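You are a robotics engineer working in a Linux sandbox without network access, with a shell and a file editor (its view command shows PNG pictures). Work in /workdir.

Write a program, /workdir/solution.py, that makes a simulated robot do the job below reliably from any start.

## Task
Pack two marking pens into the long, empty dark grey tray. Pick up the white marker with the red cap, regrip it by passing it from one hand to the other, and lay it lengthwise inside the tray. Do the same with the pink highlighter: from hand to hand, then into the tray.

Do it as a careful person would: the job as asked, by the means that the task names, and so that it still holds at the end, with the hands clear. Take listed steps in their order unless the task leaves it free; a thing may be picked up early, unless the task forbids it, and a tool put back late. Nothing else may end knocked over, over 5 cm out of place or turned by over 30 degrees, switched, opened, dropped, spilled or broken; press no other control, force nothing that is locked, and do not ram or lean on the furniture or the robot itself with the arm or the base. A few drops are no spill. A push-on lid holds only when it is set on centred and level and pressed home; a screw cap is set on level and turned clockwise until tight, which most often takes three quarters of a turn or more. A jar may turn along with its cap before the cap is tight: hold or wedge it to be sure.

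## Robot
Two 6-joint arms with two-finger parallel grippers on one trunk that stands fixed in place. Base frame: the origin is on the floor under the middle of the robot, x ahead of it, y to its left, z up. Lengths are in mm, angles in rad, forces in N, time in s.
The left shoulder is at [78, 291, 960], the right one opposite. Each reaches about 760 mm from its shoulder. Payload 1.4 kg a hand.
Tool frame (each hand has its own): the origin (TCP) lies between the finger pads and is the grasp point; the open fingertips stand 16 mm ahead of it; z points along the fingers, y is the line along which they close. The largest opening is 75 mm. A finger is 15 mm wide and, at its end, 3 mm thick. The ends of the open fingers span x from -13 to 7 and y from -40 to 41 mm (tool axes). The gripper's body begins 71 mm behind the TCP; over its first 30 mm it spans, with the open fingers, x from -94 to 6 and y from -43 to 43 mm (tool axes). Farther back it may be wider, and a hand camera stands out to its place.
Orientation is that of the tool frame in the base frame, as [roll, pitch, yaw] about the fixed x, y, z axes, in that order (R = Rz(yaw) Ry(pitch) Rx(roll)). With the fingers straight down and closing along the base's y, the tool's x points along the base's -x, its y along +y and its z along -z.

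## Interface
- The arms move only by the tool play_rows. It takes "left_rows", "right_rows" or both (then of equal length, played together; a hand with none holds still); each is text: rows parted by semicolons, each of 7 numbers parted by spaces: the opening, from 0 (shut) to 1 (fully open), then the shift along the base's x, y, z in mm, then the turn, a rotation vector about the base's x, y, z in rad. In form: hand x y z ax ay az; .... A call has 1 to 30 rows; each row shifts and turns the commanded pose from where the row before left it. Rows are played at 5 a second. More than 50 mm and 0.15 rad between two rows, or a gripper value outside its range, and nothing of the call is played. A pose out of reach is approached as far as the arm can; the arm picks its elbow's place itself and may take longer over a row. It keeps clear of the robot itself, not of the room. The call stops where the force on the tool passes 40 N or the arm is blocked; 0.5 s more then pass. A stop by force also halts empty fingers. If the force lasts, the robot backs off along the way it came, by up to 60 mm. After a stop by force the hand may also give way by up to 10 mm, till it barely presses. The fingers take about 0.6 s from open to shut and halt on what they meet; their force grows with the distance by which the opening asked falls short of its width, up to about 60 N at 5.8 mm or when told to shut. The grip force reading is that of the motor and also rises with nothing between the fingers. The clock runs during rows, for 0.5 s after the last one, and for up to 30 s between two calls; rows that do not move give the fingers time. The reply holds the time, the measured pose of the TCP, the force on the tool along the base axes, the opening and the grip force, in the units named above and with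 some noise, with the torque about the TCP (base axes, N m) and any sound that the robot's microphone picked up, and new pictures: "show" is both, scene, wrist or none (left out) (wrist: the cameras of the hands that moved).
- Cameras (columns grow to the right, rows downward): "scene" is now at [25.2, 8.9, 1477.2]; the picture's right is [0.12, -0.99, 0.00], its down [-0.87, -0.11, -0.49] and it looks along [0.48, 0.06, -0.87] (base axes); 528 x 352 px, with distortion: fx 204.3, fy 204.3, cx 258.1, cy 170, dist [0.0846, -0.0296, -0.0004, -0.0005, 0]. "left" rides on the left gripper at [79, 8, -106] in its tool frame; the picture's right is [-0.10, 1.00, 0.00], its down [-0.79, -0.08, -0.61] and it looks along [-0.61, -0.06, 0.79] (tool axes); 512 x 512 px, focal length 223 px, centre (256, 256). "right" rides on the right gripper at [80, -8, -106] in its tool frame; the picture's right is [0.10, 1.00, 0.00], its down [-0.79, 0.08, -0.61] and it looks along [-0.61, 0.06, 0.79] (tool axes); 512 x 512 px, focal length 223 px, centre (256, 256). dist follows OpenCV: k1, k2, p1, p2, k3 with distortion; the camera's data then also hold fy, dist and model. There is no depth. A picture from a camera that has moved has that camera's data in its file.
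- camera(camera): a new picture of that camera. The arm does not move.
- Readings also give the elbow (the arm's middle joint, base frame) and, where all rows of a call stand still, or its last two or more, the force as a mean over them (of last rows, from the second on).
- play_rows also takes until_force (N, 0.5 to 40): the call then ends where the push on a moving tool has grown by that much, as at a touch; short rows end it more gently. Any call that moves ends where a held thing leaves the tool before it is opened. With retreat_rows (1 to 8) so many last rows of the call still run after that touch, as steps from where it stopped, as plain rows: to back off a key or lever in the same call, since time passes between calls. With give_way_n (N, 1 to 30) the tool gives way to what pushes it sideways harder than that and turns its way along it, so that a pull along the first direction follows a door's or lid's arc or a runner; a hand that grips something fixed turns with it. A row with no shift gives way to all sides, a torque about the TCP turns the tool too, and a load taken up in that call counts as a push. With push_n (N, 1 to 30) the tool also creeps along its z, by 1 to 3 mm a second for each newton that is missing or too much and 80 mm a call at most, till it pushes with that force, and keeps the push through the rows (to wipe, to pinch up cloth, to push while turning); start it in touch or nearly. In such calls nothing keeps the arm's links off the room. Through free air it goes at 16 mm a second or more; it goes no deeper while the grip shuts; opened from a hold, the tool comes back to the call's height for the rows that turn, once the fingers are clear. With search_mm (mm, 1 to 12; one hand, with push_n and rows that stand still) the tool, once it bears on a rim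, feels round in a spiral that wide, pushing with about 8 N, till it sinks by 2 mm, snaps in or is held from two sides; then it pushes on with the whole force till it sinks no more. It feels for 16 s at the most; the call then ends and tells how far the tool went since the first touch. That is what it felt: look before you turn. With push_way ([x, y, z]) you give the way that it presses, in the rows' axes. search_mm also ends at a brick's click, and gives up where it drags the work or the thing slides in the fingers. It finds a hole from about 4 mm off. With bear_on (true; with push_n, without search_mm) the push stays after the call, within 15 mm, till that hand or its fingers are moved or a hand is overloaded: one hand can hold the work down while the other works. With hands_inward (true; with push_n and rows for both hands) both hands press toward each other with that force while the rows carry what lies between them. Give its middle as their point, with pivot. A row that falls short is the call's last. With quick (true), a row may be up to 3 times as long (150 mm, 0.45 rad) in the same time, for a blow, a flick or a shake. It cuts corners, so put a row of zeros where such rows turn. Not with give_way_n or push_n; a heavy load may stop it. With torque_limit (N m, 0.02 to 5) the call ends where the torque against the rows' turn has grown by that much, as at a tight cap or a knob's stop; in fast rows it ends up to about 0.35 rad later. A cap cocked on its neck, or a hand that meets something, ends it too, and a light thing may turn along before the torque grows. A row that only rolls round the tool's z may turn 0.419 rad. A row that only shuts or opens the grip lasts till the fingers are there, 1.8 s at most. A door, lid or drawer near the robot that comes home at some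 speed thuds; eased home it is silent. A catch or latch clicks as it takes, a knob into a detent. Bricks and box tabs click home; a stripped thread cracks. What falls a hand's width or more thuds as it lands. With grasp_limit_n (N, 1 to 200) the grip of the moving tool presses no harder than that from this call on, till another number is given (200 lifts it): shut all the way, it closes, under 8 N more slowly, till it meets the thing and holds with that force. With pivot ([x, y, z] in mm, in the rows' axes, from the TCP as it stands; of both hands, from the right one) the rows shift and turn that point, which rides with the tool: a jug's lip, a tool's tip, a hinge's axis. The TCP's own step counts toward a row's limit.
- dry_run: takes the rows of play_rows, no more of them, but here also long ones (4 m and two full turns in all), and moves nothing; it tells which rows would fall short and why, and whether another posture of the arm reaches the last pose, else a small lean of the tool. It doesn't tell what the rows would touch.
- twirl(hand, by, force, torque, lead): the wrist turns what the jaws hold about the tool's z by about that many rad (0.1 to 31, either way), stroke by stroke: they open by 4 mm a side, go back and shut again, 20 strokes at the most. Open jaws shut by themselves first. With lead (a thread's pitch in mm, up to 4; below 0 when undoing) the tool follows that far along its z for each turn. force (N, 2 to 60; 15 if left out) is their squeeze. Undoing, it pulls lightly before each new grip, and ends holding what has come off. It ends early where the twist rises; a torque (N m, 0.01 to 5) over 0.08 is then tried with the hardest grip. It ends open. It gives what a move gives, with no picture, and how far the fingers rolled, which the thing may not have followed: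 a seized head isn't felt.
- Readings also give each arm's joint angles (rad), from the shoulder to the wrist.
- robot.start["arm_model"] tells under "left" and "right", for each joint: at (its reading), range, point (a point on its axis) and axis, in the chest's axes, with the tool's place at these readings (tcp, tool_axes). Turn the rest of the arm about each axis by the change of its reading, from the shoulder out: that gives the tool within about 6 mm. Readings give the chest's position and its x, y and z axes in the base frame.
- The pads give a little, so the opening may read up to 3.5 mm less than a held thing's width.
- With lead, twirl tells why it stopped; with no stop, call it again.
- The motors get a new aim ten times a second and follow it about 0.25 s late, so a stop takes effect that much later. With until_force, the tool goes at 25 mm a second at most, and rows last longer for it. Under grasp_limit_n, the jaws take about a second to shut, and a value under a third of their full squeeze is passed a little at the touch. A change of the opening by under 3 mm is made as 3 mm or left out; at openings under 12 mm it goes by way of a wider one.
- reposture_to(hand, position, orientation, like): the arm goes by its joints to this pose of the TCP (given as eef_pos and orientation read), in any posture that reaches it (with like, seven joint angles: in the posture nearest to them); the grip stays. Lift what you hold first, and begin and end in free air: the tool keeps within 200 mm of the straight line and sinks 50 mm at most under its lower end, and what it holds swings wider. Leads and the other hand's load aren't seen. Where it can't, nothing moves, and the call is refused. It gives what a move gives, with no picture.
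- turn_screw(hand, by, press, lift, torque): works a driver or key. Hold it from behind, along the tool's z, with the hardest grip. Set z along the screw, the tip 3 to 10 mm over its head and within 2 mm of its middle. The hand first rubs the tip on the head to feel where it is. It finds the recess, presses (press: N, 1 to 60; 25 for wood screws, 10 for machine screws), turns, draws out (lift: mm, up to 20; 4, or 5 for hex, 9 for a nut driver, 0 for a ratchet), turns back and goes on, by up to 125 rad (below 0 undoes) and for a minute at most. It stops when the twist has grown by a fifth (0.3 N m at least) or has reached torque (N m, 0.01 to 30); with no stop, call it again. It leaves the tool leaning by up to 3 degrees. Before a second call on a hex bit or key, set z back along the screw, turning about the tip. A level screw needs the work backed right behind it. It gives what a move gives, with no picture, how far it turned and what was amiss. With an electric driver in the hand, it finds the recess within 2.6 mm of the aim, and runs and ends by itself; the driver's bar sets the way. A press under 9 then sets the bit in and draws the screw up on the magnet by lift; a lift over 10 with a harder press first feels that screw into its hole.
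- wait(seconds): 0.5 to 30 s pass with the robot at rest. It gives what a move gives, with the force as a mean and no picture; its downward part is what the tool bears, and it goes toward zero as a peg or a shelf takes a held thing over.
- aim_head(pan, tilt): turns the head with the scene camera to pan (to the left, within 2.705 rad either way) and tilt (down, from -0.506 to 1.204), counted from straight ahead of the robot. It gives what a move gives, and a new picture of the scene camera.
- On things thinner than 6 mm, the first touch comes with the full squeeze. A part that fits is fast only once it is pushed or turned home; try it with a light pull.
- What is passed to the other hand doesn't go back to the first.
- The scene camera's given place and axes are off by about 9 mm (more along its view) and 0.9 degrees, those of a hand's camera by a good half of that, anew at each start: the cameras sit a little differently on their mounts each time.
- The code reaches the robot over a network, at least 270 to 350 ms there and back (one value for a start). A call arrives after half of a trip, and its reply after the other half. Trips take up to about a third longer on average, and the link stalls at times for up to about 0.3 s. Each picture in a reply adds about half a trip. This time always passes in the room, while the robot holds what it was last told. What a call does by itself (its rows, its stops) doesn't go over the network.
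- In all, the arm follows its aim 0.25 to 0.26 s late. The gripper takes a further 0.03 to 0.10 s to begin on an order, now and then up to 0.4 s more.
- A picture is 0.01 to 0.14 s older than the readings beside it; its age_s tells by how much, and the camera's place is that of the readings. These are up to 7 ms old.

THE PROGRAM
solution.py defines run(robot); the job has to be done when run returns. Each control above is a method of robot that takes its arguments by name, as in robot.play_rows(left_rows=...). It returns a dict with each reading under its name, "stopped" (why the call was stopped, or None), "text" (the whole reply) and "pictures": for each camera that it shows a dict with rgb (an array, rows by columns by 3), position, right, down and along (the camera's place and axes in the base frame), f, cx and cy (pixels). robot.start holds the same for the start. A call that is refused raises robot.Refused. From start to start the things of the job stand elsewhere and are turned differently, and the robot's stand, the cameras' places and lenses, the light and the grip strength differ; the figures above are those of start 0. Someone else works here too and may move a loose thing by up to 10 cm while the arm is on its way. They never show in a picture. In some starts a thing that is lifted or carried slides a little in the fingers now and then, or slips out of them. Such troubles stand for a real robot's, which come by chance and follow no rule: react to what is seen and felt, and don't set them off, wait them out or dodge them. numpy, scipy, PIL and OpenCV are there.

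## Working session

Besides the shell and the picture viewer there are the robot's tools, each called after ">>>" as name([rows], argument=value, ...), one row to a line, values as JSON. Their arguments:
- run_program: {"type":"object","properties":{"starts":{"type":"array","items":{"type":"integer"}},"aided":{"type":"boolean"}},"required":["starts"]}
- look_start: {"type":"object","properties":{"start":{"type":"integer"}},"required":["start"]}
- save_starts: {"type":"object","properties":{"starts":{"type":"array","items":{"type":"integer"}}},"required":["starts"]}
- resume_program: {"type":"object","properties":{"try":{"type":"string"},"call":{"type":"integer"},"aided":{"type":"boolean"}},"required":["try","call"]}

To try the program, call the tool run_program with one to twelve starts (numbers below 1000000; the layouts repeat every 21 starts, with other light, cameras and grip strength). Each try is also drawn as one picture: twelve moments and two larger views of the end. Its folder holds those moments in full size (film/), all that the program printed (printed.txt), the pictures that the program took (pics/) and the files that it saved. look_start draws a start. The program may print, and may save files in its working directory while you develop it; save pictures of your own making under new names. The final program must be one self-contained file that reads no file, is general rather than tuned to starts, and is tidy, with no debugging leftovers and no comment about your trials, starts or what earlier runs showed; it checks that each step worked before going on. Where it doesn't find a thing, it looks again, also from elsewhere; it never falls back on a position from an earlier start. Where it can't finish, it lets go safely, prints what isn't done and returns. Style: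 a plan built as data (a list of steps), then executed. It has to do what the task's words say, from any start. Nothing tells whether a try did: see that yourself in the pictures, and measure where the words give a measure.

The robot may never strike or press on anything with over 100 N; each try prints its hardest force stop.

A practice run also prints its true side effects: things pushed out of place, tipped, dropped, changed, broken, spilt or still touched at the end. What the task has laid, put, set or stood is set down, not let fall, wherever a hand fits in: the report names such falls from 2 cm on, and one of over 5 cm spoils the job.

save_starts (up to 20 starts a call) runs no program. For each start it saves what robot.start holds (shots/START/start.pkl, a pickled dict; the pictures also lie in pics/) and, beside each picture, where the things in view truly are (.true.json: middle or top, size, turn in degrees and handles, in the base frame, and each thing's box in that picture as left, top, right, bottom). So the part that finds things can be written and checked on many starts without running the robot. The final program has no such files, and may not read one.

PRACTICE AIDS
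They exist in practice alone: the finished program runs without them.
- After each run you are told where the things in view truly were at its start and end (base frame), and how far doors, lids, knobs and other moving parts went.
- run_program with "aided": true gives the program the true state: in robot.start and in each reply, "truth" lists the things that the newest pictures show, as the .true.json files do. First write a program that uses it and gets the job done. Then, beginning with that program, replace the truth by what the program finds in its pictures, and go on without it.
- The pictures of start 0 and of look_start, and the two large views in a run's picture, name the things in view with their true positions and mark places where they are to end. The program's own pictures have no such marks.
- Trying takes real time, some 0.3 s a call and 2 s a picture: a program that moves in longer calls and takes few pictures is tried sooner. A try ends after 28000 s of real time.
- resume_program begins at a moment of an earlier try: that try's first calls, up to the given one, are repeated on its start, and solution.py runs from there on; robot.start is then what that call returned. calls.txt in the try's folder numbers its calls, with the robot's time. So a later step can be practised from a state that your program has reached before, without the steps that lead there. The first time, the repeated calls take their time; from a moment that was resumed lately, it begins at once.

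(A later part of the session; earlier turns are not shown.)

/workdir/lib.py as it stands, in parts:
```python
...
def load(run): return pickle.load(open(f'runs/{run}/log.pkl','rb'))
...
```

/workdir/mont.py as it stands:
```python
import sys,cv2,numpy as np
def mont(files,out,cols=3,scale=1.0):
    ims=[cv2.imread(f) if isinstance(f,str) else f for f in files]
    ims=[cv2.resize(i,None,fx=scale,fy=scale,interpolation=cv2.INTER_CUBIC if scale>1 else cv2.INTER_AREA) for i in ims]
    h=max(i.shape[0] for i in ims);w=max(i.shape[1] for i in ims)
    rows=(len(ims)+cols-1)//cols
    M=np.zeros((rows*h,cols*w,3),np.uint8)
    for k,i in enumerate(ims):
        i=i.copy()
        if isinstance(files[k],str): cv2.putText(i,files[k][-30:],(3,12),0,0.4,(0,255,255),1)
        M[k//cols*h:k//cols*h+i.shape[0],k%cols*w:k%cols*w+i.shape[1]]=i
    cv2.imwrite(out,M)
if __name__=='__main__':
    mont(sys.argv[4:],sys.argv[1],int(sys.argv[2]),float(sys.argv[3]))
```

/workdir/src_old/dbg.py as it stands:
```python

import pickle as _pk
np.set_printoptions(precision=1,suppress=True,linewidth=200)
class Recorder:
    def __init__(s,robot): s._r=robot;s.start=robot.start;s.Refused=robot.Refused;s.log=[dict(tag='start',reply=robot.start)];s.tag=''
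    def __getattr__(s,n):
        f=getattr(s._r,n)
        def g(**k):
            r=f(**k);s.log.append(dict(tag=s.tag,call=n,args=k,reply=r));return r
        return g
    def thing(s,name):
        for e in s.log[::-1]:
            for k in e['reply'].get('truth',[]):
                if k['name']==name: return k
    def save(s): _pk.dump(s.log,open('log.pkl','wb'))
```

```bash
cd /workdir && cat src/c1_view.py src/c2_fit.py src/c3_find.py
```

```text
# ---------------------------------------------------------------- pictures

def sample(image, pixels):
    """The values of a grey image at the pixels; NaN outside it."""
    places = np.ascontiguousarray(pixels, np.float32).reshape(-1, pixels.shape[-2], 2)
    return cv2.remap(image, places, None, cv2.INTER_LINEAR, borderValue=np.nan).reshape(pixels.shape[:-1])


def blurred(image, sigma):
    return cv2.GaussianBlur(np.asarray(image, np.float32), (0, 0), sigma)


def stated_frame(picture):
    return pose(picture["position"], np.transpose([picture[k] for k in ("right", "down", "along")]))


class View:
    """A picture with its camera's pose, and how well each pixel fits each colour."""

    def __init__(self, picture, frame):
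        self.frame = frame
        self.focal = np.array([picture["f"], picture.get("fy", picture["f"])])
        self.centre = np.array([picture["cx"], picture["cy"]]) - 0.5
        self.distortion = picture.get("dist", (0, 0))[:2]
        self.channels = cv2.split(blurred(picture["rgb"], 0.7))
        red, green, blue = np.log(np.add(self.channels, 8))
        self.tones = np.array([red - green, blue - green, green])
        self.colours = {}

    def project(self, points):
        local = (points - self.frame[:3, 3]) @ self.frame[:3, :3]
        flat = local[..., :2] / np.maximum(local[..., 2:], 1.0)
        k1, k2 = self.distortion
        if k1 or k2:
            square = np.minimum((flat ** 2).sum(-1, keepdims=True), 3.0)
            flat = flat * (1 + k1 * square + k2 * square ** 2)
        return flat * self.focal + self.centre

    def usual_tones(self, pixels):
        return [np.nanmedian(sample(tone, pixels)) for tone in self.tones]

    def sort_colours(self, wood):
        """Tell the colours by their hue against the wood's, which light and shadow leave alone."""
        red, blue, light = self.tones - np.float32(wood)[:, None, None]
        wooden = ramp(np.hypot(red, blue), 0.13, 0.07)
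        light -= np.average(light, weights=wooden + 1e-3)
        glare = np.clip(light, 0, 0.6)
        plain = ramp(red + blue, 0.12, 0.05) * ramp(blue + 0.1 * glare, 0.0, 0.04)
        self.colours = {
            "wood": wooden,
            "red": ramp(red - np.maximum(blue, -2 * blue), 0.2, 0.45),
            "pink": ramp(red + blue + 0.2 * glare, 0.14, 0.3) * ramp(blue - 0.25 * np.maximum(red, 0), 0.04, 0.11),
            "white": plain * ramp(blue - red, 0.07, 0.16) * ramp(blue - 0.1 * light, 0.18, 0.13),
            "grey": ramp(blue - red - 0.15 * light, 0.09, 0.38)}

    def hide(self, polygons):
        """Leave out what lies in or next to these outlines of pixels."""
        hidden = np.zeros(self.tones.shape[1:], np.uint8)
        for polygon in polygons:
            cv2.fillConvexPoly(hidden, cv2.convexHull(np.round(polygon).astype(np.int32)), 1)
        hidden = cv2.dilate(hidden, np.ones((5, 5))) > 0
        for image in self.colours.values():
            image[hidden] = np.nan


def maximise(score, spread, start=0.0, rounds=12, count=200):
    """Parameters with the highest score, by a search that narrows round its best draws."""
    random = np.random.default_rng(0)
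    spread = np.asarray(spread, float)
    draws = start + random.normal(size=(8 * count, len(spread))) * spread
    draws[0] = start
    for _ in range(rounds):
        best = draws[np.argsort(-score(draws))[:count // 8]]
        first, second, third = best[random.integers(len(best), size=(3, count))]
        jitter = random.normal(size=first.shape) * spread / 50
        draws = np.vstack([best, first + 0.6 * (second - third) + jitter])
    return best[0]


def mount_shift(view, gap):
    """How far a hand's camera sits from its stated place, and how well the fingers then fit."""
    share = (np.arange(10)[:, None, None] + 0.5) / 10
    edges = np.diff(FINGER_OUTLINE, axis=0)
    points, onward = (both_fingers((FINGER_OUTLINE[:-1] + s * edges).reshape(-1, 3), gap)
                      for s in (share, share + 0.01))
    along = unit(view.project(onward) - view.project(points))
    outward = (along[..., ::-1] * [[[1, -1]], [[-1, 1]]]).reshape(-1, 2)
    shift = np.zeros(3)
    for width, spread in ((4.0, (6, 6, 14)), (1.2, (1, 1, 3))):
        light = blurred(np.log(view.channels[0] + 25), width / 3)

        def contrast(shifts):
            pixels = view.project(points.reshape(-1, 3) - (shifts @ view.frame[:3, :3].T)[:, None])
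            step = sample(light, pixels + width * outward) - sample(light, pixels - width * outward)
            return np.nan_to_num(np.tanh(step / 0.6)).mean(1)

        shift = maximise(contrast, spread, shift, count=500)
    return view.frame[:3, :3] @ shift, contrast(shift[None])[0]


# ---------------------------------------------------------------- finding things in a picture

class Outline:
    """The edges of a thing's coloured bands, as a view would show them at about this pose."""

    def __init__(self, view, thing, frame):
        colours, loops = zip(*thing.outlines((inverse(frame) @ view.frame)[:3, 3]))
        ends = np.cumsum([len(loop) for loop in loops])
        self.view, self.points = view, np.vstack(loops)
        self.parts = [(view.colours[c], slice(end - len(loop), end)) for c, loop, end in zip(colours, loops, ends)]
        across = []
        for pixels in np.split(self.pixels(frame), ends[:-1]):
            normal = (np.roll(pixels, -1, 0) - np.roll(pixels, 1, 0))[:, ::-1] * (0.5, -0.5)
            across.extend(normal * np.sign((normal * pixels).sum()))
        self.outward, self.lengths = unit(across), np.linalg.norm(across, axis=1)

    def pixels(self, frames):
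        return self.view.project(transform(frames, self.points))

    def match(self, pixels, width):
        """For each point, how far its band's colour lies inside and not outside; NaN if hidden."""
        pairs = np.array([pixels - width * self.outward, pixels + width * self.outward])
        inside, outside = np.concatenate([sample(image, pairs[..., part, :]) for image, part in self.parts], -1)
        return inside - outside

    def nearest_edges(self, frame, reach):
        """The pixels of the sharpest fitting edge across each point, and a weight for each."""
        offsets = np.linspace(-reach, reach, 33)
        pixels = self.pixels(frame) + offsets[:, None, None] * self.outward
        steps = [sample(c, pixels - 0.8 * self.outward) - sample(c, pixels + 0.8 * self.outward)
                 for c in self.view.channels]
        strength = np.nan_to_num(np.linalg.norm(steps, axis=0) * ramp(self.match(pixels, 3.0), 0.05, 0.45))
        best = (strength * (1 - 0.4 * (offsets[:, None] / reach) ** 2)).argmax(0), np.arange(len(self.points))
        return pixels[best], ramp(strength[best], 2, 14) * self.lengths


@dataclass(frozen=True)
class Sighting:
    """A thing's pose, how well its outline fits there, and how much of that is in view."""
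    frame: np.ndarray
    quality: float
    seen: float


def fit(view, thing, guess, spread):
    """The pose near the guess that suits the picture; spread: its doubt in the thing's axes."""
    spread, change = np.asarray(spread, float), np.zeros(6)

    def frames(changes):
        return guess @ pose((changes * spread)[..., :3], turn((changes * spread)[..., 3:]))

    def score(changes):
        pixels = outline.pixels(frames(changes))
        matched = np.nan_to_num(outline.match(pixels, width) + outline.match(pixels, width / 3))
        return matched @ outline.lengths / 2 - 3.0 * (changes ** 2).sum(1)

    def misfit(change):
        off = ((outline.pixels(frames(change)) - edges) * outline.outward).sum(1)
        return np.append(np.sign(off) * np.sqrt(0.3 * weights * np.log1p(off ** 2)), change)

    for width, reach in ((5.0, 1.2), (3.0, 0.4)):
        outline = Outline(view, thing, frames(change))
        change = maximise(score, reach * (spread > 0), change, rounds=8)
    for reach in (5.0, 4.0, 2.5):
        outline = Outline(view, thing, frames(change))
        edges, weights = outline.nearest_edges(frames(change), reach)
        change = least_squares(misfit, change, method="lm", max_nfev=150).x
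    match = outline.match(outline.pixels(frames(change)), 3.0)
    seen = np.isfinite(match) @ outline.lengths
    quality = np.nan_to_num(match) @ outline.lengths / max(seen, 40)
    return Sighting(frames(change), quality, np.isfinite(match).mean())


def likely_places(view, thing, centre, extent, count=3):
    """Level poses round the centre where the colours suit the thing best, with their scores."""
    cell = thing.half_width ** 0.5
    xs, ys = (np.arange(-half, half, cell) for half in extent)
    places = centre + grid(xs, ys, (0,)).reshape(len(xs), len(ys), 3)
    pixels = view.project(places)
    top = {name: sample(image, pixels) for name, image in view.colours.items()}
    bare = np.nan_to_num(np.max([top["wood"], top["white"] / 2, top["grey"] * (thing is not TRAY)], 0), nan=0.9)
    top["grey"] = np.maximum(top["grey"], np.maximum(top["red"], top["pink"]) / 2)
    top = {name: np.nan_to_num(image - 0.5) for name, image in top.items()}
    radius = int((np.hypot(thing.half_length, thing.half_width) + 25) / cell)
    offsets = np.mgrid[-radius:radius + 1, -radius:radius + 1] * cell
    yaws, scores = np.radians(np.arange(0, 180 if thing is TRAY else 360, 7.5)), []

    def mean_over(image, mask):
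        return cv2.filter2D(image, -1, np.float32(mask / mask.sum()), borderType=cv2.BORDER_CONSTANT)

    for yaw in yaws:
        along, across = np.tensordot(turn(-yaw * UP)[:2, :2], offsets, 1)
        beyond = np.maximum(np.abs(along) - thing.half_length, np.abs(across) - thing.half_width)
        contrasts, weights = [], []
        for colour, start, end in thing.bands:
            level = np.abs(np.clip(along, -thing.half_length, thing.half_length) - (start + end) / 2)
            band = level <= (end - start) / 2 + 0.01
            contrasts.append(mean_over(top[colour], band & (beyond < -2))
                             - mean_over(top[colour], band & (beyond > 4) & (beyond < 16)))
            weights.append(min(end - start, 45))
        alone = mean_over(bare, (beyond > 8) & (beyond < 25))
        scores.append(np.average(contrasts, 0, weights) * alone)
    best, best_yaw, found = np.max(scores, 0), yaws[np.argmax(scores, 0)], []
    for _ in range(count):
        peak = np.unravel_index(best.argmax(), best.shape)
        found.append((float(best[peak]), flat_pose(places[peak], best_yaw[peak])))
        best[np.linalg.norm(places - places[peak], axis=-1) < 0.7 * thing.half_length] = -1
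    return found


def find_lying(view, thing, expected):
    """The best sighting of a thing that lies where it is expected, or was moved from there."""
    places = likely_places(view, thing, expected[:3, 3], (210, 210), 2)
    guesses = [expected] + [frame for score, frame in places if score >= 0.75 * places[0][0]]
    if thing is not TRAY:
        guesses += [reversed_pose(frame) for frame in guesses[1:]]
    spread = (8, 7, 7, 0.04 * (thing is TRAY), 0.05, 0.08)
    return max((fit(view, thing, guess, spread) for guess in guesses), key=lambda s: s.quality * s.seen ** 0.3)


def bare_depth(view):
    """How far ahead of the robot the bare desk ends and the other things begin."""
    xs, ys = np.arange(480, 800, 4), np.arange(-350, 351, 10)
    wood = sample(view.colours["wood"], view.project(grid(xs, ys, (DESK_HEIGHT,))))
    return float(xs[np.nan_to_num(wood - 0.65).reshape(len(xs), -1).mean(1).cumsum().argmax()])
```

```bash
cd /workdir && cat src/dbg.py && cat w3.py && sed -n '/^ *6[0-9] /,/^ *78 /p' runs/010_start20/trace.txt | cut -c1-260 | head -70
```

```text
import pickle as _pk,sys as _sys
np.set_printoptions(precision=1,suppress=True,linewidth=200)
_LOG=[];_TXT=[]
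def _say(*a): _TXT.append(' '.join(map(str,a)))
def _tag():
    f=_sys._getframe();n=[]
    while f:
        if isinstance(f.f_locals.get('self'),Job) and f.f_code.co_name[0]!='<': n.append(f.f_code.co_name)
        f=f.f_back
    return '/'.join(n[::-1])
def _ps(F): return '%s yaw %.0f tilt %.0f'%(F[:3,3],np.degrees(yaw_of(F)),np.degrees(np.arcsin(F[2,0])))
class Recorder:
    def __init__(s,robot): s._r=robot;s.start=robot.start;s.Refused=robot.Refused;_LOG.append(dict(tag='start',reply=robot.start,fits=[]))
    def __getattr__(s,n):
        f=getattr(s._r,n)
        def g(**k):
            r=f(**k);_LOG.append(dict(tag=_tag(),call=n,args=k,reply={**_LOG[-1]['reply'],**r},fits=[]));i=len(_LOG)-1
            if n=='play_rows':
                h='left' if 'left_rows' in k else 'right';T=pose(r[h+'_eef_pos'],Rotation.from_euler('xyz',r[h+'_orientation']).as_matrix())
                _say(i,r['time'],_tag(),h[0],T[:3,3],np.degrees(lean_of(T)).round(),'F',r[h+'_force'],'gap',r[h+'_finger_gap'],r['stopped'] or '',[v for kk,v in r.items() if 'sound' in kk or 'hear' in kk] or '')
            if r['pictures']:
                _say('      ',*([i,k] if n!='play_rows' else []),['%s %d %d %d y%s t%s'%(t['name'][:4],*t['centre'],t.get('yaw'),t.get('tilt')) for t in r.get('truth',[]) if t['name'] in('marker pen','highlighter','craft stick tray')] or '')
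            return r
        return g
_fit,_find,_places,_run=fit,find_lying,likely_places,run
_deep=[0]
def _rec(kind,view,thing,guess,s):
    _LOG[-1]['fits'].append((thing.name,view.frame,s.frame,s.quality));r=_LOG[-1]['reply'];h=list(r['pictures'])[0];x=''
    if h!='scene' and thing is not TRAY:
        T=pose(r[h+'_eef_pos'],Rotation.from_euler('xyz',r[h+'_orientation']).as_matrix());g=Grip.between(T,s.frame)
        x='| off %.0f pitch %.0f depth %.1f y %.1f'%(g.offset,np.degrees(g.pitch),g.depth,transform(inverse(T)@s.frame,[(g.offset*np.cos(g.facing),0,0)])[0,1])
        tr=[f for f in _LOG[-1]['fits'] if f[0]=='tray']
        if tr: x='| in tray '+_ps(inverse(tr[-1][2])@s.frame)
    _say('      ',kind,thing.name[:5],_ps(s.frame),'d',(s.frame-guess)[:3,3],'q %.2f seen %.2f'%(s.quality,s.seen),x)
def fit(view,thing,guess,spread):
    s=_fit(view,thing,guess,spread)
    if not _deep[0]: _rec('fit',view,thing,guess,s)
    return s
def find_lying(view,thing,expected):
    _deep[0]=1;s=_find(view,thing,expected);_deep[0]=0;_rec('find',view,thing,expected,s);return s
def likely_places(view,thing,*a):
    f=_places(view,thing,*a)
    if not _deep[0]:
        _LOG[-1]['fits'].append((thing.name,view.frame,f[0][1],f[0][0]));_say('       places',thing.name,*['%.2f %s;'%(s,_ps(F)) for s,F in f],a[1])
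    return f
_init=Setback.__init__
def _sb(self,*a,**k): _say('!!! SETBACK',a[0]);_init(self,*a,**k)
Setback.__init__=_sb
def run(robot):
    try: _run(Recorder(robot))
    finally:
        _pk.dump(_LOG,open('log.pkl','wb'));open('trace.txt','w').write('\n'.join(_TXT)+'\n');_LOG.clear();_TXT.clear()
import pickle,sys
from solution import *
def tool(r,h): return pose(r[h+'_eef_pos'],Rotation.from_euler('xyz',r[h+'_orientation']).as_matrix())
for a in sys.argv[1:]:
    run,i=a.split(':');i=int(i);L=pickle.load(open(f'runs/{run}/log.pkl','rb'));k=L[i]['args'];h='left' if 'left_rows' in k else 'right'
    st=L[0]['reply'];M=Kinematics(st['arm_model'][h],np.array(st['chest position']))
    T=tool(L[i-1]['reply'],h);print(a,L[i]['reply']['text'][:200])
    for n,row in enumerate(k[h+'_rows'].split(';')):
        v=np.array(row.split(),float);T=pose(T[:3,3]+v[1:4],turn(v[4:])@T[:3,:3]);q,r=M.solve(T)
        if n%2==0: print(n+1,T[:3,3],np.degrees(lean_of(T)),np.round(q[0]*100).astype(int),'%.2f'%r[0])
    print(L[i]['reply'][h+'_joint angles'])
60 154.7 pick_up/_close_in l [601.  177.8 799.3] [-14.  -0. -20.] F [6.3, -0.1, -0.5] gap 40.0  
       ['mark 519 -31 764 y-144.0 t108', 'craf 528 -47 759 y38.0 t0', 'high 569 187 758 y168.0 t0']
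       find pink  [574.  179.7 765.5] yaw 166 tilt -3 d [-6.6 -2.7  7.2] q 0.95 seen 1.00 | off -32 pitch -18 depth -17.3 y -4.5
61 158.4 pick_up l [601.5 173.2 776.7] [-14.  -0. -19.] F [-9.0, 2.1, 1.4] gap 40.0  
62 159.4 pick_up l [601.5 173.1 776.7] [-14.  -0. -19.] F [-8.6, 2.4, 0.8] gap 40.0  
       ['mark 519 -31 764 y-144.0 t108', 'craf 528 -47 759 y38.0 t0', 'high 569 187 758 y168.0 t0']
       fit pink  [573.3 178.8 763.9] yaw 167 tilt -3 d [-0.6 -0.9 -1.6] q 0.89 seen 1.00 | off -32 pitch -16 depth 4.0 y -1.0
63 161.1 pick_up/_grasp l [602.3 173.1 776.8] [-14.  -0. -19.] F [2.8, -0.1, 1.7] gap 14.6  
64 163.5 pick_up l [598.9 174.  845.1] [-14.  -0. -19.] F [-20.3, 5.2, -2.3] gap 14.6  
65 164.5 pick_up l [579.5 179.2 812.3] [-14.  -0. -13.] F [12.0, -2.1, -1.3] gap 14.6 stopped in row 1 (left hand): the force on the tool passed its limit at 40 N (the readings are from after the stop); the commanded pose is now the measured one 
       ['mark 519 -31 764 y-144.0 t108', 'craf 528 -47 759 y38.0 t0', 'high 526 197 787 y169.0 t9']
!!! SETBACK stopped in row 1 (left hand): the force on the tool passed its limit at 40 N (the readings are from after the stop); the commanded pose is now the measured one
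66 168.0 pick_up/_close_in l [578.9 179.2 880.2] [-13.   0. -19.] F [14.9, -3.1, 1.4] gap 74.5  
67 169.0 pick_up/_close_in l [578.5 179.2 879.4] [-13.   0. -19.] F [10.8, -2.6, 0.6] gap 74.5  
       ['mark 519 -31 764 y-144.0 t108', 'craf 528 -47 759 y38.0 t0', 'high 539 195 758 y168.0 t0']
       find pink  [552.1 188.  766.9] yaw 167 tilt -2 d [-21.9   8.4   8.6] q 0.93 seen 1.00 | off -34 pitch -17 depth -96.4 y 2.0
68 172.6 pick_up/_close_in l [576.2 181.7 812.3] [-14.   0. -17.] F [1.7, -0.2, 1.4] gap 39.4  
69 173.6 pick_up/_close_in l [576.2 181.8 812.2] [-14.   0. -17.] F [1.9, -1.0, 1.3] gap 39.4  
       ['mark 519 -31 764 y-144.0 t108', 'craf 528 -47 759 y38.0 t0', 'high 539 195 758 y168.0 t0']
       find pink  [544.6 190.1 763.2] yaw 167 tilt -2 d [-7.4  2.1  4.9] q 0.95 seen 1.00 | off -37 pitch -15 depth -32.5 y 0.8
70 177.4 pick_up l [571.9 182.  770.8] [-13.  -0. -13.] F [0.9, -1.2, 3.2] gap 39.4  
71 178.3 pick_up l [571.9 182.  770.8] [-13.  -0. -13.] F [0.5, -0.6, 3.2] gap 39.4  
       ['mark 519 -31 764 y-144.0 t108', 'craf 528 -47 759 y38.0 t0', 'high 539 195 758 y168.0 t0']
       fit pink  [543.3 189.6 761.2] yaw 167 tilt -2 d [-1.3 -0.5 -1.9] q 0.87 seen 1.00 | off -31 pitch -10 depth 7.2 y 0.9
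72 180.1 pick_up/_grasp l [572.1 184.2 770.4] [-13.   0. -13.] F [-8.5, 2.1, 2.2] gap 14.9  
73 183.4 pick_up l [571.8 183.  835.8] [-13.  -0. -12.] F [3.7, -1.0, 0.8] gap 0.0 stopped in row 7 (left hand): the held thing left the tool; the commanded pose is now the measured one 
!!! SETBACK stopped in row 7 (left hand): the held thing left the tool; the commanded pose is now the measured one
74 184.8 recover/_back_off l [570.4 183.3 832.8] [-13.  -0. -12.] F [9.7, -1.7, -1.4] gap 40.0  
75 187.3 recover/_back_off l [573.6 182.  854.1] [-13.  -0. -14.] F [11.6, -2.9, -1.5] gap 40.0 stopped in row 7 (left hand): the force on the tool passed its limit at 40 N (the readings are from after the stop); the commanded pose is now the measured one 
!!! SETBACK stopped in row 7 (left hand): the force on the tool passed its limit at 40 N (the readings are from after the stop); the commanded pose is now the measured one
76 190.6 pick_up/_close_in l [559.1 187.7 882.6] [-13.  -0. -13.] F [11.7, -3.2, 1.4] gap 75.1  
77 191.7 pick_up/_close_in l [557.7 188.  880.7] [-13.  -0. -13.] F [10.1, -2.0, 0.8] gap 75.1  
       ['mark 519 -31 764 y-144.0 t108', 'craf 528 -47 759 y38.0 t0', 'high 538 195 758 y168.0 t0']
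       find pink  [554.2 189.6 768.3] yaw 167 tilt -1 d [ 9.5 -0.5 10. ] q 0.91 seen 1.00 | off -7 pitch -12 depth -96.9 y 0.9
78 195.3 pick_up/_close_in l [575.3 184.5 801.6] [-13.   0. -15.] F [-7.0, 0.8, 0.4] gap 40.0  
```

```bash
cd /workdir && python3 w3.py 010_start20:64 | cut -c1-200; ls runs/010_start20 runs/010_start20/film
```

```text
010_start20:64 time: 163.5
left_eef_pos: [598.9, 174.0, 845.1]
left_orientation: [-3.14, 0.325, 2.904]
left_force: [-20.3, 5.2, -2.3]
left_torque: [-0.04, -0.07, -0.03]
left_finger_gap: 14.6
left_grip_force: 53.7
le
1 [602.5 173.1 779.8] [-13.6  -0.1 -18.7] [ 23 125  65  92 157  -1] 0.35
3 [603.8 172.7 802.5] [-13.6  -0.1 -19. ] [ 23 124  58  99 157  -1] 0.28
5 [602.9 172.8 834.5] [-13.6  -0.  -18.7] [ 23 130  34 118 157  -1] 0.04
7 [601.4 173.1 845.6] [-13.6   0.  -18.2] [ 23 129  30 122 157  -1] -1.00
[0.229, 1.239, 0.0, 0.41, 1.169, 1.567, -0.007]
runs/010_start20:
calls.txt
film
film.png
log.pkl
pics
printed.txt
solution.py
trace.txt

runs/010_start20/film:
00_0s.png
01_19s.png
02_31s.png
03_47s.png
04_62s.png
05_82s.png
06_111s.png
07_136s.png
08_168s.png
09_200s.png
10_237s.png
11_276s.png
```

```bash
cd /workdir && cat > w4.py <<'E'
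import pickle,glob,numpy as np
rows=[]
for f in sorted(glob.glob('runs/0*_start*/log.pkl')):
    if int(f.split('/')[1][:3])<7: continue
    try: L=pickle.load(open(f,'rb'))
    except Exception as e: continue
    if not isinstance(L,list) or 'tag' not in L[0]: continue
    for i,e in enumerate(L):
        if e.get('call')!='play_rows': continue
        h='left' if 'left_rows' in e['args'] else 'right';r=e['reply']
        if r[h+'_eef_pos'][2]>800 and 'hand_over' not in e['tag']:
            rows.append((r[h+'_joint angles'][3],np.linalg.norm(r[h+'_force']),bool(r['stopped'] and 'force' in r['stopped'])))
            if rows[-1][2]: print(f,i,r[h+'_joint angles'],r[h+'_eef_pos'])
rows=np.array(rows)
for lo in np.arange(0.3,2.2,0.1):
    m=(rows[:,0]>=lo)&(rows[:,0]<lo+0.1)
    if m.any(): print('%.1f n=%d mean %.1f max %.1f stops %d'%(lo,m.sum(),rows[m,1].mean(),rows[m,1].max(),rows[m,2].sum()))
E
python3 w4.py; cat w2.py; python3 w2.py
```

```text
runs/007_start0/log.pkl 78 [0.527, 1.606, 0.0, 0.175, 1.274, 0.3, -0.19] [417.0, 89.0, 824.0]
runs/010_start20/log.pkl 65 [0.227, 1.274, 0.0, 0.461, 1.187, 1.566, -0.009] [579.5, 179.2, 812.3]
runs/010_start20/log.pkl 75 [0.225, 1.169, 0.0, 0.503, 1.23, 1.567, -0.007] [573.6, 182.0, 854.1]
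0.3 n=10 mean 4.8 max 8.0 stops 0
0.4 n=9 mean 9.4 max 21.1 stops 1
0.5 n=25 mean 6.7 max 12.1 stops 1
0.6 n=56 mean 6.6 max 15.6 stops 0
0.7 n=66 mean 6.3 max 14.7 stops 0
0.8 n=69 mean 6.1 max 15.4 stops 0
0.9 n=62 mean 5.0 max 14.6 stops 0
1.0 n=54 mean 5.0 max 12.3 stops 0
1.1 n=63 mean 3.9 max 11.7 stops 0
1.2 n=56 mean 4.6 max 11.1 stops 0
1.3 n=49 mean 3.4 max 6.7 stops 0
1.4 n=40 mean 3.6 max 8.6 stops 0
1.5 n=108 mean 4.2 max 7.9 stops 0
1.6 n=9 mean 3.5 max 7.3 stops 0
1.7 n=26 mean 3.4 max 5.4 stops 0
1.8 n=163 mean 3.3 max 8.0 stops 0
1.9 n=6 mean 2.1 max 2.5 stops 0
2.0 n=17 mean 3.5 max 5.7 stops 0
2.1 n=6 mean 3.6 max 6.5 stops 0
import glob,json,pickle,time
from solution import *
for n in range(21):
    st=pickle.load(open(f'shots/{n}/start.pkl','rb'))
    class R: start=st
    J=Job(R);th={}
    for m in (n,n+21):
      for f in glob.glob(f'shots/{m}/pics/*.true.json'):
        for t in json.load(open(f))['things']: th.setdefault(t['name'],t)
    for k,nm in ((MARKER,'marker pen'),(HIGHLIGHTER,'highlighter'),(TRAY,'craft stick tray')):
        J.places[k]=flat_pose(th[nm]['centre'],np.radians(th[nm].get('yaw',0)))
    J.free_depth=th.get('battery tray',{'centre':[710]})['centre'][0]-37.5
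    for h in HANDS:
        J.arms.readings[h+'_eef_pos']=upright(h,PARK)[:3,3];J.arms.readings[h+'_orientation']=[np.pi,0,np.pi]
    o=f'{n:2} {J.free_depth:.0f} tray {J.places[TRAY][:2,3]}'
    for pen in MARKER,HIGHLIGHTER:
        t=time.time()
        c={(h,e):J._effort(pen,h,e) for h in HANDS for e in (NEAR,FAR)};h,e=min(c,key=c.get)
        c1,g1=J._taking(h,e,pen,J.places[pen]);c2,g2=J._taking(OTHER[h],-e,pen,J._lane(pen))
        J.hand,J.pen,J.grip=h,pen,g1;H=J._meeting(g2.pitch)
        o+=' | %s %s %2d pick %4.1f %s put %4.1f %s meet %s'%(J.places[pen][:2,3],h[0],e,c1,np.degrees(lean_of(g1.on(J.places[pen]))).round().astype(int),c2,np.degrees(lean_of(g2.on(J._lane(pen)))).round().astype(int),H[:2,3])
        J.places[pen]=J._lane(pen)
    print(o,'%.1f'%(time.time()-t))
 0 672 tray [553.  31.] | [ 588. -122.] r  1 pick  0.4 [ 41  -5 -25] put  0.9 [-31   0 -30] meet [ 480. -120.] | [600. 225.] l  1 pick  0.3 [ 20   0 -30] put  2.6 [-31  15 -30] meet [480. 200.] 1.2
 1 672 tray [486. -15.] | [ 504. -264.] r -1 pick  0.2 [61  0 -5] put  0.0 [  4   0 -15] meet [ 480. -160.] | [455. 134.] l -1 pick  0.2 [63  0 -5] put  0.1 [  4   0 -20] meet [480. 120.] 1.2
 2 672 tray [523.  26.] | [ 459. -160.] r -1 pick  0.4 [86  0 -5] put  0.4 [-90   0 -20] meet [ 480. -160.] | [484. 275.] l -1 pick  0.3 [-79   0  -5] put  0.6 [ 90  -5 -20] meet [460. 180.] 1.2
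 3 622 tray [ 450. -142.] | [ 450. -366.] r -1 pick  0.3 [-83   0  -5] put  0.5 [ 16  -5 -30] meet [480.  20.] | [541. 163.] l  1 pick  0.4 [-72   5 -15] put  0.0 [16  0 -5] meet [480. 100.] 1.2
 4 672 tray [501.  36.] | [ 444. -241.] r -1 pick  0.0 [-6  0 -5] put  0.5 [-88   5 -15] meet [ 480. -140.] | [464. 226.] l -1 pick  0.0 [11  0 -5] put  0.7 [ 92  -5 -25] meet [440. 200.] 1.5
 5 672 tray [474. -13.] | [ 598. -241.] r -1 pick  0.9 [-87  10  -5] put  0.0 [ 11   0 -15] meet [ 480. -160.] | [585. 195.] l  1 pick  0.2 [ -5   0 -25] put  0.1 [ 11   0 -15] meet [480. 140.] 1.4
 6 622 tray [483. -34.] | [ 487. -346.] r -1 pick  0.2 [-32   0 -15] put  0.4 [-72   0 -25] meet [ 480. -200.] | [466. 213.] l  1 pick  0.1 [-40   0 -15] put  0.4 [-72   5  -5] meet [480. 160.] 1.3
 7 672 tray [491. -31.] | [ 527. -291.] r -1 pick  0.3 [-79   0  -5] put  0.6 [-87   5 -25] meet [ 440. -200.] | [615. 116.] l  1 pick  1.6 [ 80 -15 -10] put  0.7 [ 93  -5 -15] meet [480. 140.] 1.3
 8 622 tray [478.  -4.] | [ 519. -321.] r  1 pick  0.2 [-60   0 -20] put  0.4 [65 -5  0] meet [ 460. -180.] | [477. 162.] l -1 pick  0.0 [ 11   0 -10] put  0.3 [ 65   0 -20] meet [480. 180.] 1.4
 9 672 tray [545.  28.] | [ 525. -185.] r -1 pick  0.2 [-64   0 -10] put  0.2 [-21   0 -25] meet [ 480. -120.] | [587. 219.] l  1 pick  0.2 [  2   0 -25] put  0.8 [-21  10 -20] meet [480. 200.] 1.4
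10 672 tray [527. -11.] | [ 428. -199.] r  1 pick  0.3 [ 72   0 -15] put  0.4 [69 -5  0] meet [ 460. -180.] | [511. 326.] l -1 pick  0.1 [-39   0  -5] put  0.3 [ 69   0 -20] meet [480. 160.] 1.3
11 672 tray [541.  52.] | [ 505. -106.] r  1 pick  0.1 [-33   0 -15] put  0.4 [76 -5 -5] meet [ 480. -120.] | [545. 310.] l -1 pick  0.2 [ -5   0 -15] put  0.6 [ 76  -5 -25] meet [480. 200.] 1.3
12 672 tray [540. -57.] | [ 452. -258.] r -1 pick  0.1 [-43   0  -5] put  0.9 [-96   5 -30] meet [ 440. -200.] | [566. 155.] l  1 pick  0.1 [ 11   0 -20] put  0.5 [ 84  -5 -10] meet [480. 120.] 1.3
13 622 tray [466. -54.] | [ 485. -226.] r -1 pick  0.1 [ 41   0 -10] put  0.4 [-88   0 -20] meet [ 480. -200.] | [466. 133.] l -1 pick  0.0 [-20   0  -5] put  0.4 [ 92   0 -15] meet [480. 120.] 1.3
14 672 tray [508.   1.] | [ 614. -196.] r  1 pick  0.9 [-71  10 -25] put  0.7 [-101    5  -10] meet [ 480. -180.] | [432. 261.] l -1 pick  0.0 [-15   0  -5] put  0.4 [ 79   0 -20] meet [460. 180.] 1.0
15 672 tray [581. -50.] | [ 565. -249.] r -1 pick  0.4 [ 67   0 -15] put  0.7 [ -8  -5 -35] meet [ 480. -180.] | [495.  76.] l -1 pick  0.1 [-42   0 -10] put  0.2 [ -8   0 -25] meet [480.  80.] 1.3
16 672 tray [514. -34.] | [ 576. -203.] r  1 pick  0.3 [-46   0 -25] put  0.9 [-98   5 -20] meet [ 480. -200.] | [581. 191.] l  1 pick  0.2 [ 23   0 -25] put  0.5 [ 82   0 -15] meet [480. 140.] 1.4
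17 622 tray [503.  -5.] | [ 440. -194.] r -1 pick  0.2 [60  0 -5] put  0.8 [-99   5 -25] meet [ 460. -180.] | [585. 193.] l -1 pick  2.5 [ 96 -15   0] put  0.5 [ 81   0 -25] meet [440. 160.] 1.4
18 672 tray [511. -51.] | [ 564. -260.] r -1 pick  0.4 [81 -5 -5] put  0.6 [-95   5 -20] meet [ 440. -200.] | [479. 226.] l -1 pick  0.0 [-11   0  -5] put  0.4 [ 85   0 -15] meet [480. 140.] 1.2
19 672 tray [487. -92.] | [ 514. -312.] r -1 pick  0.0 [ 16   0 -10] put  0.3 [-16   0 -30] meet [480.  60.] | [543. 245.] l  1 pick  0.3 [ 80   0 -15] put  0.0 [-16   0 -10] meet [480. 100.] 1.3
20 672 tray [523. -46.] | [ 513. -327.] r -1 pick  0.3 [-75   0  -5] put  0.5 [ 37  -5 -30] meet [ 440. -200.] | [569. 187.] l  1 pick  0.1 [-12   0 -20] put  0.4 [ 37   0 -20] meet [480. 140.] 1.2
```

```bash
cd /workdir && cat rep.py show.py; python3 - <<'E'
import glob,re,numpy as np
qs=[]
for f in sorted(glob.glob('runs/0[01][089]_start*/trace.txt')):
    tag='';first=False
    for l in open(f):
        if l[0].isdigit(): tag=l;first=True
        elif l.strip().startswith('fit') and first:
            first=False
            g=float(re.search(r'gap ([\d.]+)',tag).group(1))
            if g<22:
                q=float(re.search(r' q ([-\d.]+)',l).group(1));qs.append(q)
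                if q<0.72: print(f.split('/')[1],tag.split()[0],tag.split()[2],g,l.split(' q ')[1].strip())
print(len(qs),np.percentile(qs,[5,10,25,50,75]))
E
```

```text
import pickle,sys,glob,time
for _f in sorted(glob.glob('/workdir/src/[a-f][0-9_]*.py')): exec(compile(open(_f).read(),_f,'exec'))
np.set_printoptions(precision=1,suppress=True,linewidth=220)
TH={t.name:t for t in (MARKER,HIGHLIGHTER,TRAY)}
NM={'white marker':'marker pen','pink highlighter':'highlighter','tray':'craft stick tray'}
class Replay:
    """Eyes on a logged run."""
    def __init__(s,run):
        s.L=pickle.load(open(f'/workdir/runs/{run}/log.pkl','rb'));s.start=s.L[0]['reply']
        s.arms=Arms(s);s.eyes=Eyes(s,s.arms);s.arms.picture=lambda h:s.arms.readings['pictures'][h]
        for i,e in enumerate(s.L):
            if e['tag']=='calibrate' and e['reply']['pictures']: s.eyes.calibrate(s.at(i))
    def at(s,i): s.arms.readings=s.L[i]['reply'];return list(s.L[i]['reply']['pictures'])[0]
    def aim_head(s,**k): return s.arms.readings
    def view(s,i):
        h=s.at(i);return s.eyes.from_head(0,0) if h=='scene' else s.eyes.from_hand(h)
    def truth(s,i,thing):
        for k in s.L[i]['reply'].get('truth',[]):
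            if k['name']==NM[thing.name]: return flat_pose(k['centre'],np.radians(k.get('yaw',0)))
def runs(p): return [f.split('/')[-2] for f in sorted(glob.glob(f'/workdir/runs/{p}*/log.pkl'))]
import pickle,sys
from solution import *
from mont import mont
TH={t.name:t for t in (MARKER,HIGHLIGHTER,TRAY)}
ims=[]
for a in sys.argv[1:]:
    run,ids=a.split(':');L=pickle.load(open(f'runs/{run}/log.pkl','rb'))
    ids=[i for k in ids.split(',') for i in (range(int(k.split('-')[0]),int(k.split('-')[-1])+1))]
    for i in ids:
        if i>=len(L): break
        e=L[i]
        for c,p in e['reply'].get('pictures',{}).items():
            im=p['rgb'][...,::-1].copy()
            for k,(n,vf,F,q) in enumerate(e['fits']):
                v=View(p,vf)
                for _,loop in TH[n].outlines((inverse(F)@vf)[:3,3]):
                    for u in v.project(transform(F,loop))[::2]:
                        if abs(u).max()<3000: cv2.circle(im,tuple(np.round(u*8).astype(int)),6,(0,255,0),-1,cv2.LINE_AA,3)
                cv2.putText(im,'%s %.2f'%(n[:5],q),(5,36+16*k),0,0.5,(0,255,255),1)
            cv2.putText(im,f"{run[4:]} {i} {e['tag'][:22]} {c}",(5,16),0,0.55,(0,255,255),2);ims.append(im[:420])
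mont(ims,'v/a.png',min(len(ims),3) if len(ims)<=9 else 4,1 if len(ims)<=9 else .78)Traceback (most recent call last):
  File "<stdin>", line 9, in <module>
AttributeError: 'NoneType' object has no attribute 'group'
```

```bash
cd /workdir && cat > w5.py <<'E'
import glob,re,numpy as np,sys
qs=[]
for p in sys.argv[1:]:
  for f in sorted(glob.glob(f'runs/{p}_start*/trace.txt')):
    tag='';first=False
    for l in open(f):
        if l[0].isdigit(): tag=l;first=True
        elif l.strip().startswith('fit') and first:
            first=False
            m=re.search(r'gap (-?[\d.]+)',tag)
            g=float(m.group(1)) if m else 99
            if g<22:
                q=float(re.search(r' q ([-\d.]+)',l).group(1));qs.append(q)
                if q<0.68: print(f.split('/')[1],tag.split()[0],tag.split()[2][:12],g,l.split(' q ')[1].strip())
print(len(qs),np.percentile(qs,[5,10,25,50,75]))
E
python3 w5.py 009 010
```

```text
010_start10 20 hand_over 18.8 0.63 seen 0.41 | off 33 pitch -13 depth 8.8 y -0.2
010_start10 52 pick_up 14.6 0.63 seen 0.62 | off -29 pitch -9 depth 7.4 y 0.1
010_start11 20 hand_over 19.0 0.59 seen 0.54 | off 29 pitch -20 depth 8.6 y -1.6
010_start12 26 hand_over 19.2 0.66 seen 0.66 | off -32 pitch -5 depth 8.7 y 1.6
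010_start13 21 hand_over 18.8 0.65 seen 0.74 | off -32 pitch -6 depth 8.6 y 1.3
010_start13 52 pick_up 14.8 0.63 seen 0.62 | off -31 pitch -4 depth 8.6 y -0.2
010_start16 21 hand_over 18.9 0.49 seen 0.60 | off 32 pitch -20 depth 8.3 y -0.9
010_start16 93 pick_up 15.5 0.30 seen 0.47 | off 32 pitch -19 depth 8.4 y -0.5
010_start16 111 hand_over 15.6 0.57 seen 0.47 | off 34 pitch -24 depth 6.4 y -0.2
010_start19 19 pick_up 19.0 0.58 seen 0.55 | off 28 pitch -25 depth 8.2 y -1.2
010_start19 21 hand_over 19.0 0.64 seen 0.57 | off 31 pitch -24 depth 7.1 y -1.3
010_start20 48 lay_in_tray/ 16.7 0.64 seen 0.44 | off 18 pitch -31 depth 11.9 y 0.1
010_start20 50 lay_in_tray/ 16.7 0.64 seen 0.44 | off 18 pitch -32 depth 12.3 y 0.2
010_start9 20 hand_over 18.6 0.64 seen 0.74 | off -29 pitch -5 depth 9.3 y 0.6
010_start9 52 hand_over 15.6 0.64 seen 0.45 | off 29 pitch -29 depth 7.8 y 0.4
010_start9 73 lay_in_tray/ 12.0 0.65 seen 0.52 | off -30 pitch -33 depth 6.4 y 3.2
010_start9 75 lay_in_tray/ 12.0 0.56 seen 0.53 | off -30 pitch -33 depth 6.4 y 2.3
010_start9 98 lay_in_tray/ 15.6 0.55 seen 0.46 | off 25 pitch -35 depth 8.2 y -0.7
010_start9 100 lay_in_tray/ 15.6 0.65 seen 0.45 | off 21 pitch -36 depth 9.7 y -1.5
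110 [0.5845 0.64   0.7025 0.82   0.91  ]
```

```bash
cd /workdir && python3 show.py 010_start9:73,75 010_start16:93 010_start9:98 010_start16:21 010_start19:19; sed -n '/^6[3-9] /,/^8[3-9] /p' runs/010_start9/trace.txt | cut -c1-170
```

```text
63 151.7 hand_over/_close_in r [551.7 216.3 841.7] [ 22.  60. -44.] F [-8.3, -6.1, 1.9] gap 44.1  
       ['mark 540 5 762 y-23.0 t162', 'craf 551 29 759 y159.0 t0', 'high 480 197 825 y179.0 t62']
       fit pink  [522.9 219.6 832.1] yaw -166 tilt -4 d [-6.2  2.3 -6.2] q 0.58 seen 1.00 | off -35 pitch -35 depth 1.0 y -1.6
64 153.8 hand_over/_close_in r [544.5 220.3 830.1] [ 20.  60. -37.] F [-9.3, -5.7, 1.6] gap 44.1  
65 154.8 hand_over/_close_in r [544.5 220.6 830.6] [ 21.  60. -38.] F [-8.5, -6.3, 1.4] gap 44.1  
       ['mark 540 5 762 y-23.0 t162', 'craf 551 29 759 y159.0 t0', 'high 480 197 825 y179.0 t62']
       fit pink  [523.6 222.  833.2] yaw -165 tilt -5 d [0.7 2.4 1.1] q 0.58 seen 0.95 | off -26 pitch -30 depth 10.6 y 7.3
66 157.0 hand_over/_close_in r [544.6 224.4 835.7] [ 23.  60. -39.] F [-5.4, -2.6, 1.2] gap 44.1  
67 158.0 hand_over/_close_in r [544.6 224.4 835.7] [ 23.  60. -39.] F [-4.1, -3.0, 1.4] gap 44.1  
       ['mark 540 5 762 y-23.0 t162', 'craf 551 29 759 y159.0 t0', 'high 480 197 824 y179.0 t62']
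       fit pink  [523.8 225.8 832.3] yaw -165 tilt -5 d [ 0.2  3.8 -0.9] q 0.59 seen 1.00 | off -26 pitch -30 depth 7.6 y 1.7
68 159.9 hand_over/_grasp r [544.9 223.4 834.9] [ 23.  60. -40.] F [-4.0, -2.8, 1.3] gap 12.0  
69 161.3 lay_in_tray/_back_off l [443.9 205.4 826.5] [  1. -62. -29.] F [0.1, 0.2, 1.2] gap 39.6  
70 163.8 lay_in_tray/_back_off l [409.7 258.  857.1] [  2. -62. -29.] F [0.1, -0.8, -2.5] gap 39.6  
71 168.6 lay_in_tray/_park l [280.4 448.5 952.9] [ 0. -0. -0.] F [0.4, -0.2, -0.6] gap 74.4  
72 173.2 lay_in_tray/_close_in r [532.9  27.9 858.2] [-18.  15. -29.] F [-5.3, -3.4, 0.3] gap 12.0  
73 174.2 lay_in_tray/_close_in r [532.9  27.9 858.2] [-18.  15. -29.] F [-4.3, -2.4, -0.5] gap 12.0  
       ['mark 540 5 762 y-23.0 t162', 'craf 551 29 759 y159.0 t0', 'high 471 48 852 y152.0 t108']
       fit pink  [512.6  39.4 853.6] yaw 163 tilt 4 d [-1.6  3.7  1.4] q 0.65 seen 0.52 | off -30 pitch -33 depth 6.4 y 3.2
       find tray [552.3  37.6 768.9] yaw 162 tilt -2 d [ 1.5  7.7 10.2] q 0.49 seen 0.67 
       find white [541.   11.1 772.3] yaw -20 tilt 4 d [-0.1  0.2 -0.7] q 0.91 seen 1.00 | in tray [ 2.4 28.7  3.5] yaw 178 tilt 1
74 178.6 lay_in_tray/_close_in r [574.5  38.7 811.8] [-17.  10. -36.] F [-6.8, -5.8, 0.8] gap 12.0  
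75 179.6 lay_in_tray/_close_in r [574.5  38.8 811.8] [-17.  10. -36.] F [-6.7, -6.9, -0.5] gap 12.0  
       ['mark 540 5 762 y-23.0 t162', 'craf 551 29 759 y159.0 t0', 'high 516 56 796 y152.0 t111']
       fit pink  [554.7  49.4 803.8] yaw 161 tilt -3 d [0.8 2.7 0.2] q 0.56 seen 0.53 | off -30 pitch -33 depth 6.4 y 2.3
       fit tray [552.7  36.6 767.2] yaw 162 tilt -2 d [ 0.4 -1.  -1.7] q 0.79 seen 0.59 
       find white [536.4  12.8 771.1] yaw -20 tilt 3 d [-5.   2.8  1.5] q 0.92 seen 0.89 | in tray [ 8.  27.5  5.2] yaw 178 tilt 1
76 184.1 lay_in_tray/_put_down r [579.8  48.5 783. ] [-17.  13. -35.] F [-1.5, -0.2, 3.1] gap 12.0  
77 185.9 lay_in_tray/_put_down r [579.9  48.8 781.6] [-17.  13. -35.] F [0.5, 1.2, 1.2] gap 12.0  
78 187.3 lay_in_tray/_put_down r [580.9  49.  783.3] [-17.  14. -35.] F [-1.8, -0.1, 0.2] gap 27.0  
79 189.7 lay_in_tray/_put_down r [583.1  49.2 851.7] [-17.  14. -36.] F [-1.3, -0.1, -1.1] gap 27.0  
80 192.3 inspect r [517.1  27.3 880. ] [-18.   6. -28.] F [4.3, 3.4, 0.2] gap 74.7  
81 193.3 inspect r [517.   27.3 880.1] [-18.   6. -28.] F [3.9, 2.0, -0.2] gap 74.7  
       ['mark 537 -4 763 y-24.0 t162', 'craf 550 24 759 y158.0 t0', 'high 517 65 771 y155.0 t108']
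       find tray [549.9  36.4 769.3] yaw 161 tilt -1 d [-2.8 -0.2 10.6] q 0.76 seen 1.00 
       find pink  [512.5  75.4 779.9] yaw 159 tilt 6 d [-42.4  23.8   8.2] q 0.83 seen 0.95 | in tray [ 47.6 -24.8  12.2] yaw -2 tilt 8
       find white [536.2   6.9 774.1] yaw -20 tilt 2 d [ 2.8 -6.1 -0.7] q 0.91 seen 1.00 | in tray [ 3.4 32.4  4.3] yaw 179 tilt 1
82 198.1 inspect r [532.9  32.3 852.7] [-18.   4. -28.] F [-5.0, -3.0, 0.9] gap 74.7  
83 199.1 inspect r [533.   32.6 853.2] [-18.   4. -28.] F [-2.7, -1.4, 0.2] gap 74.7  
```

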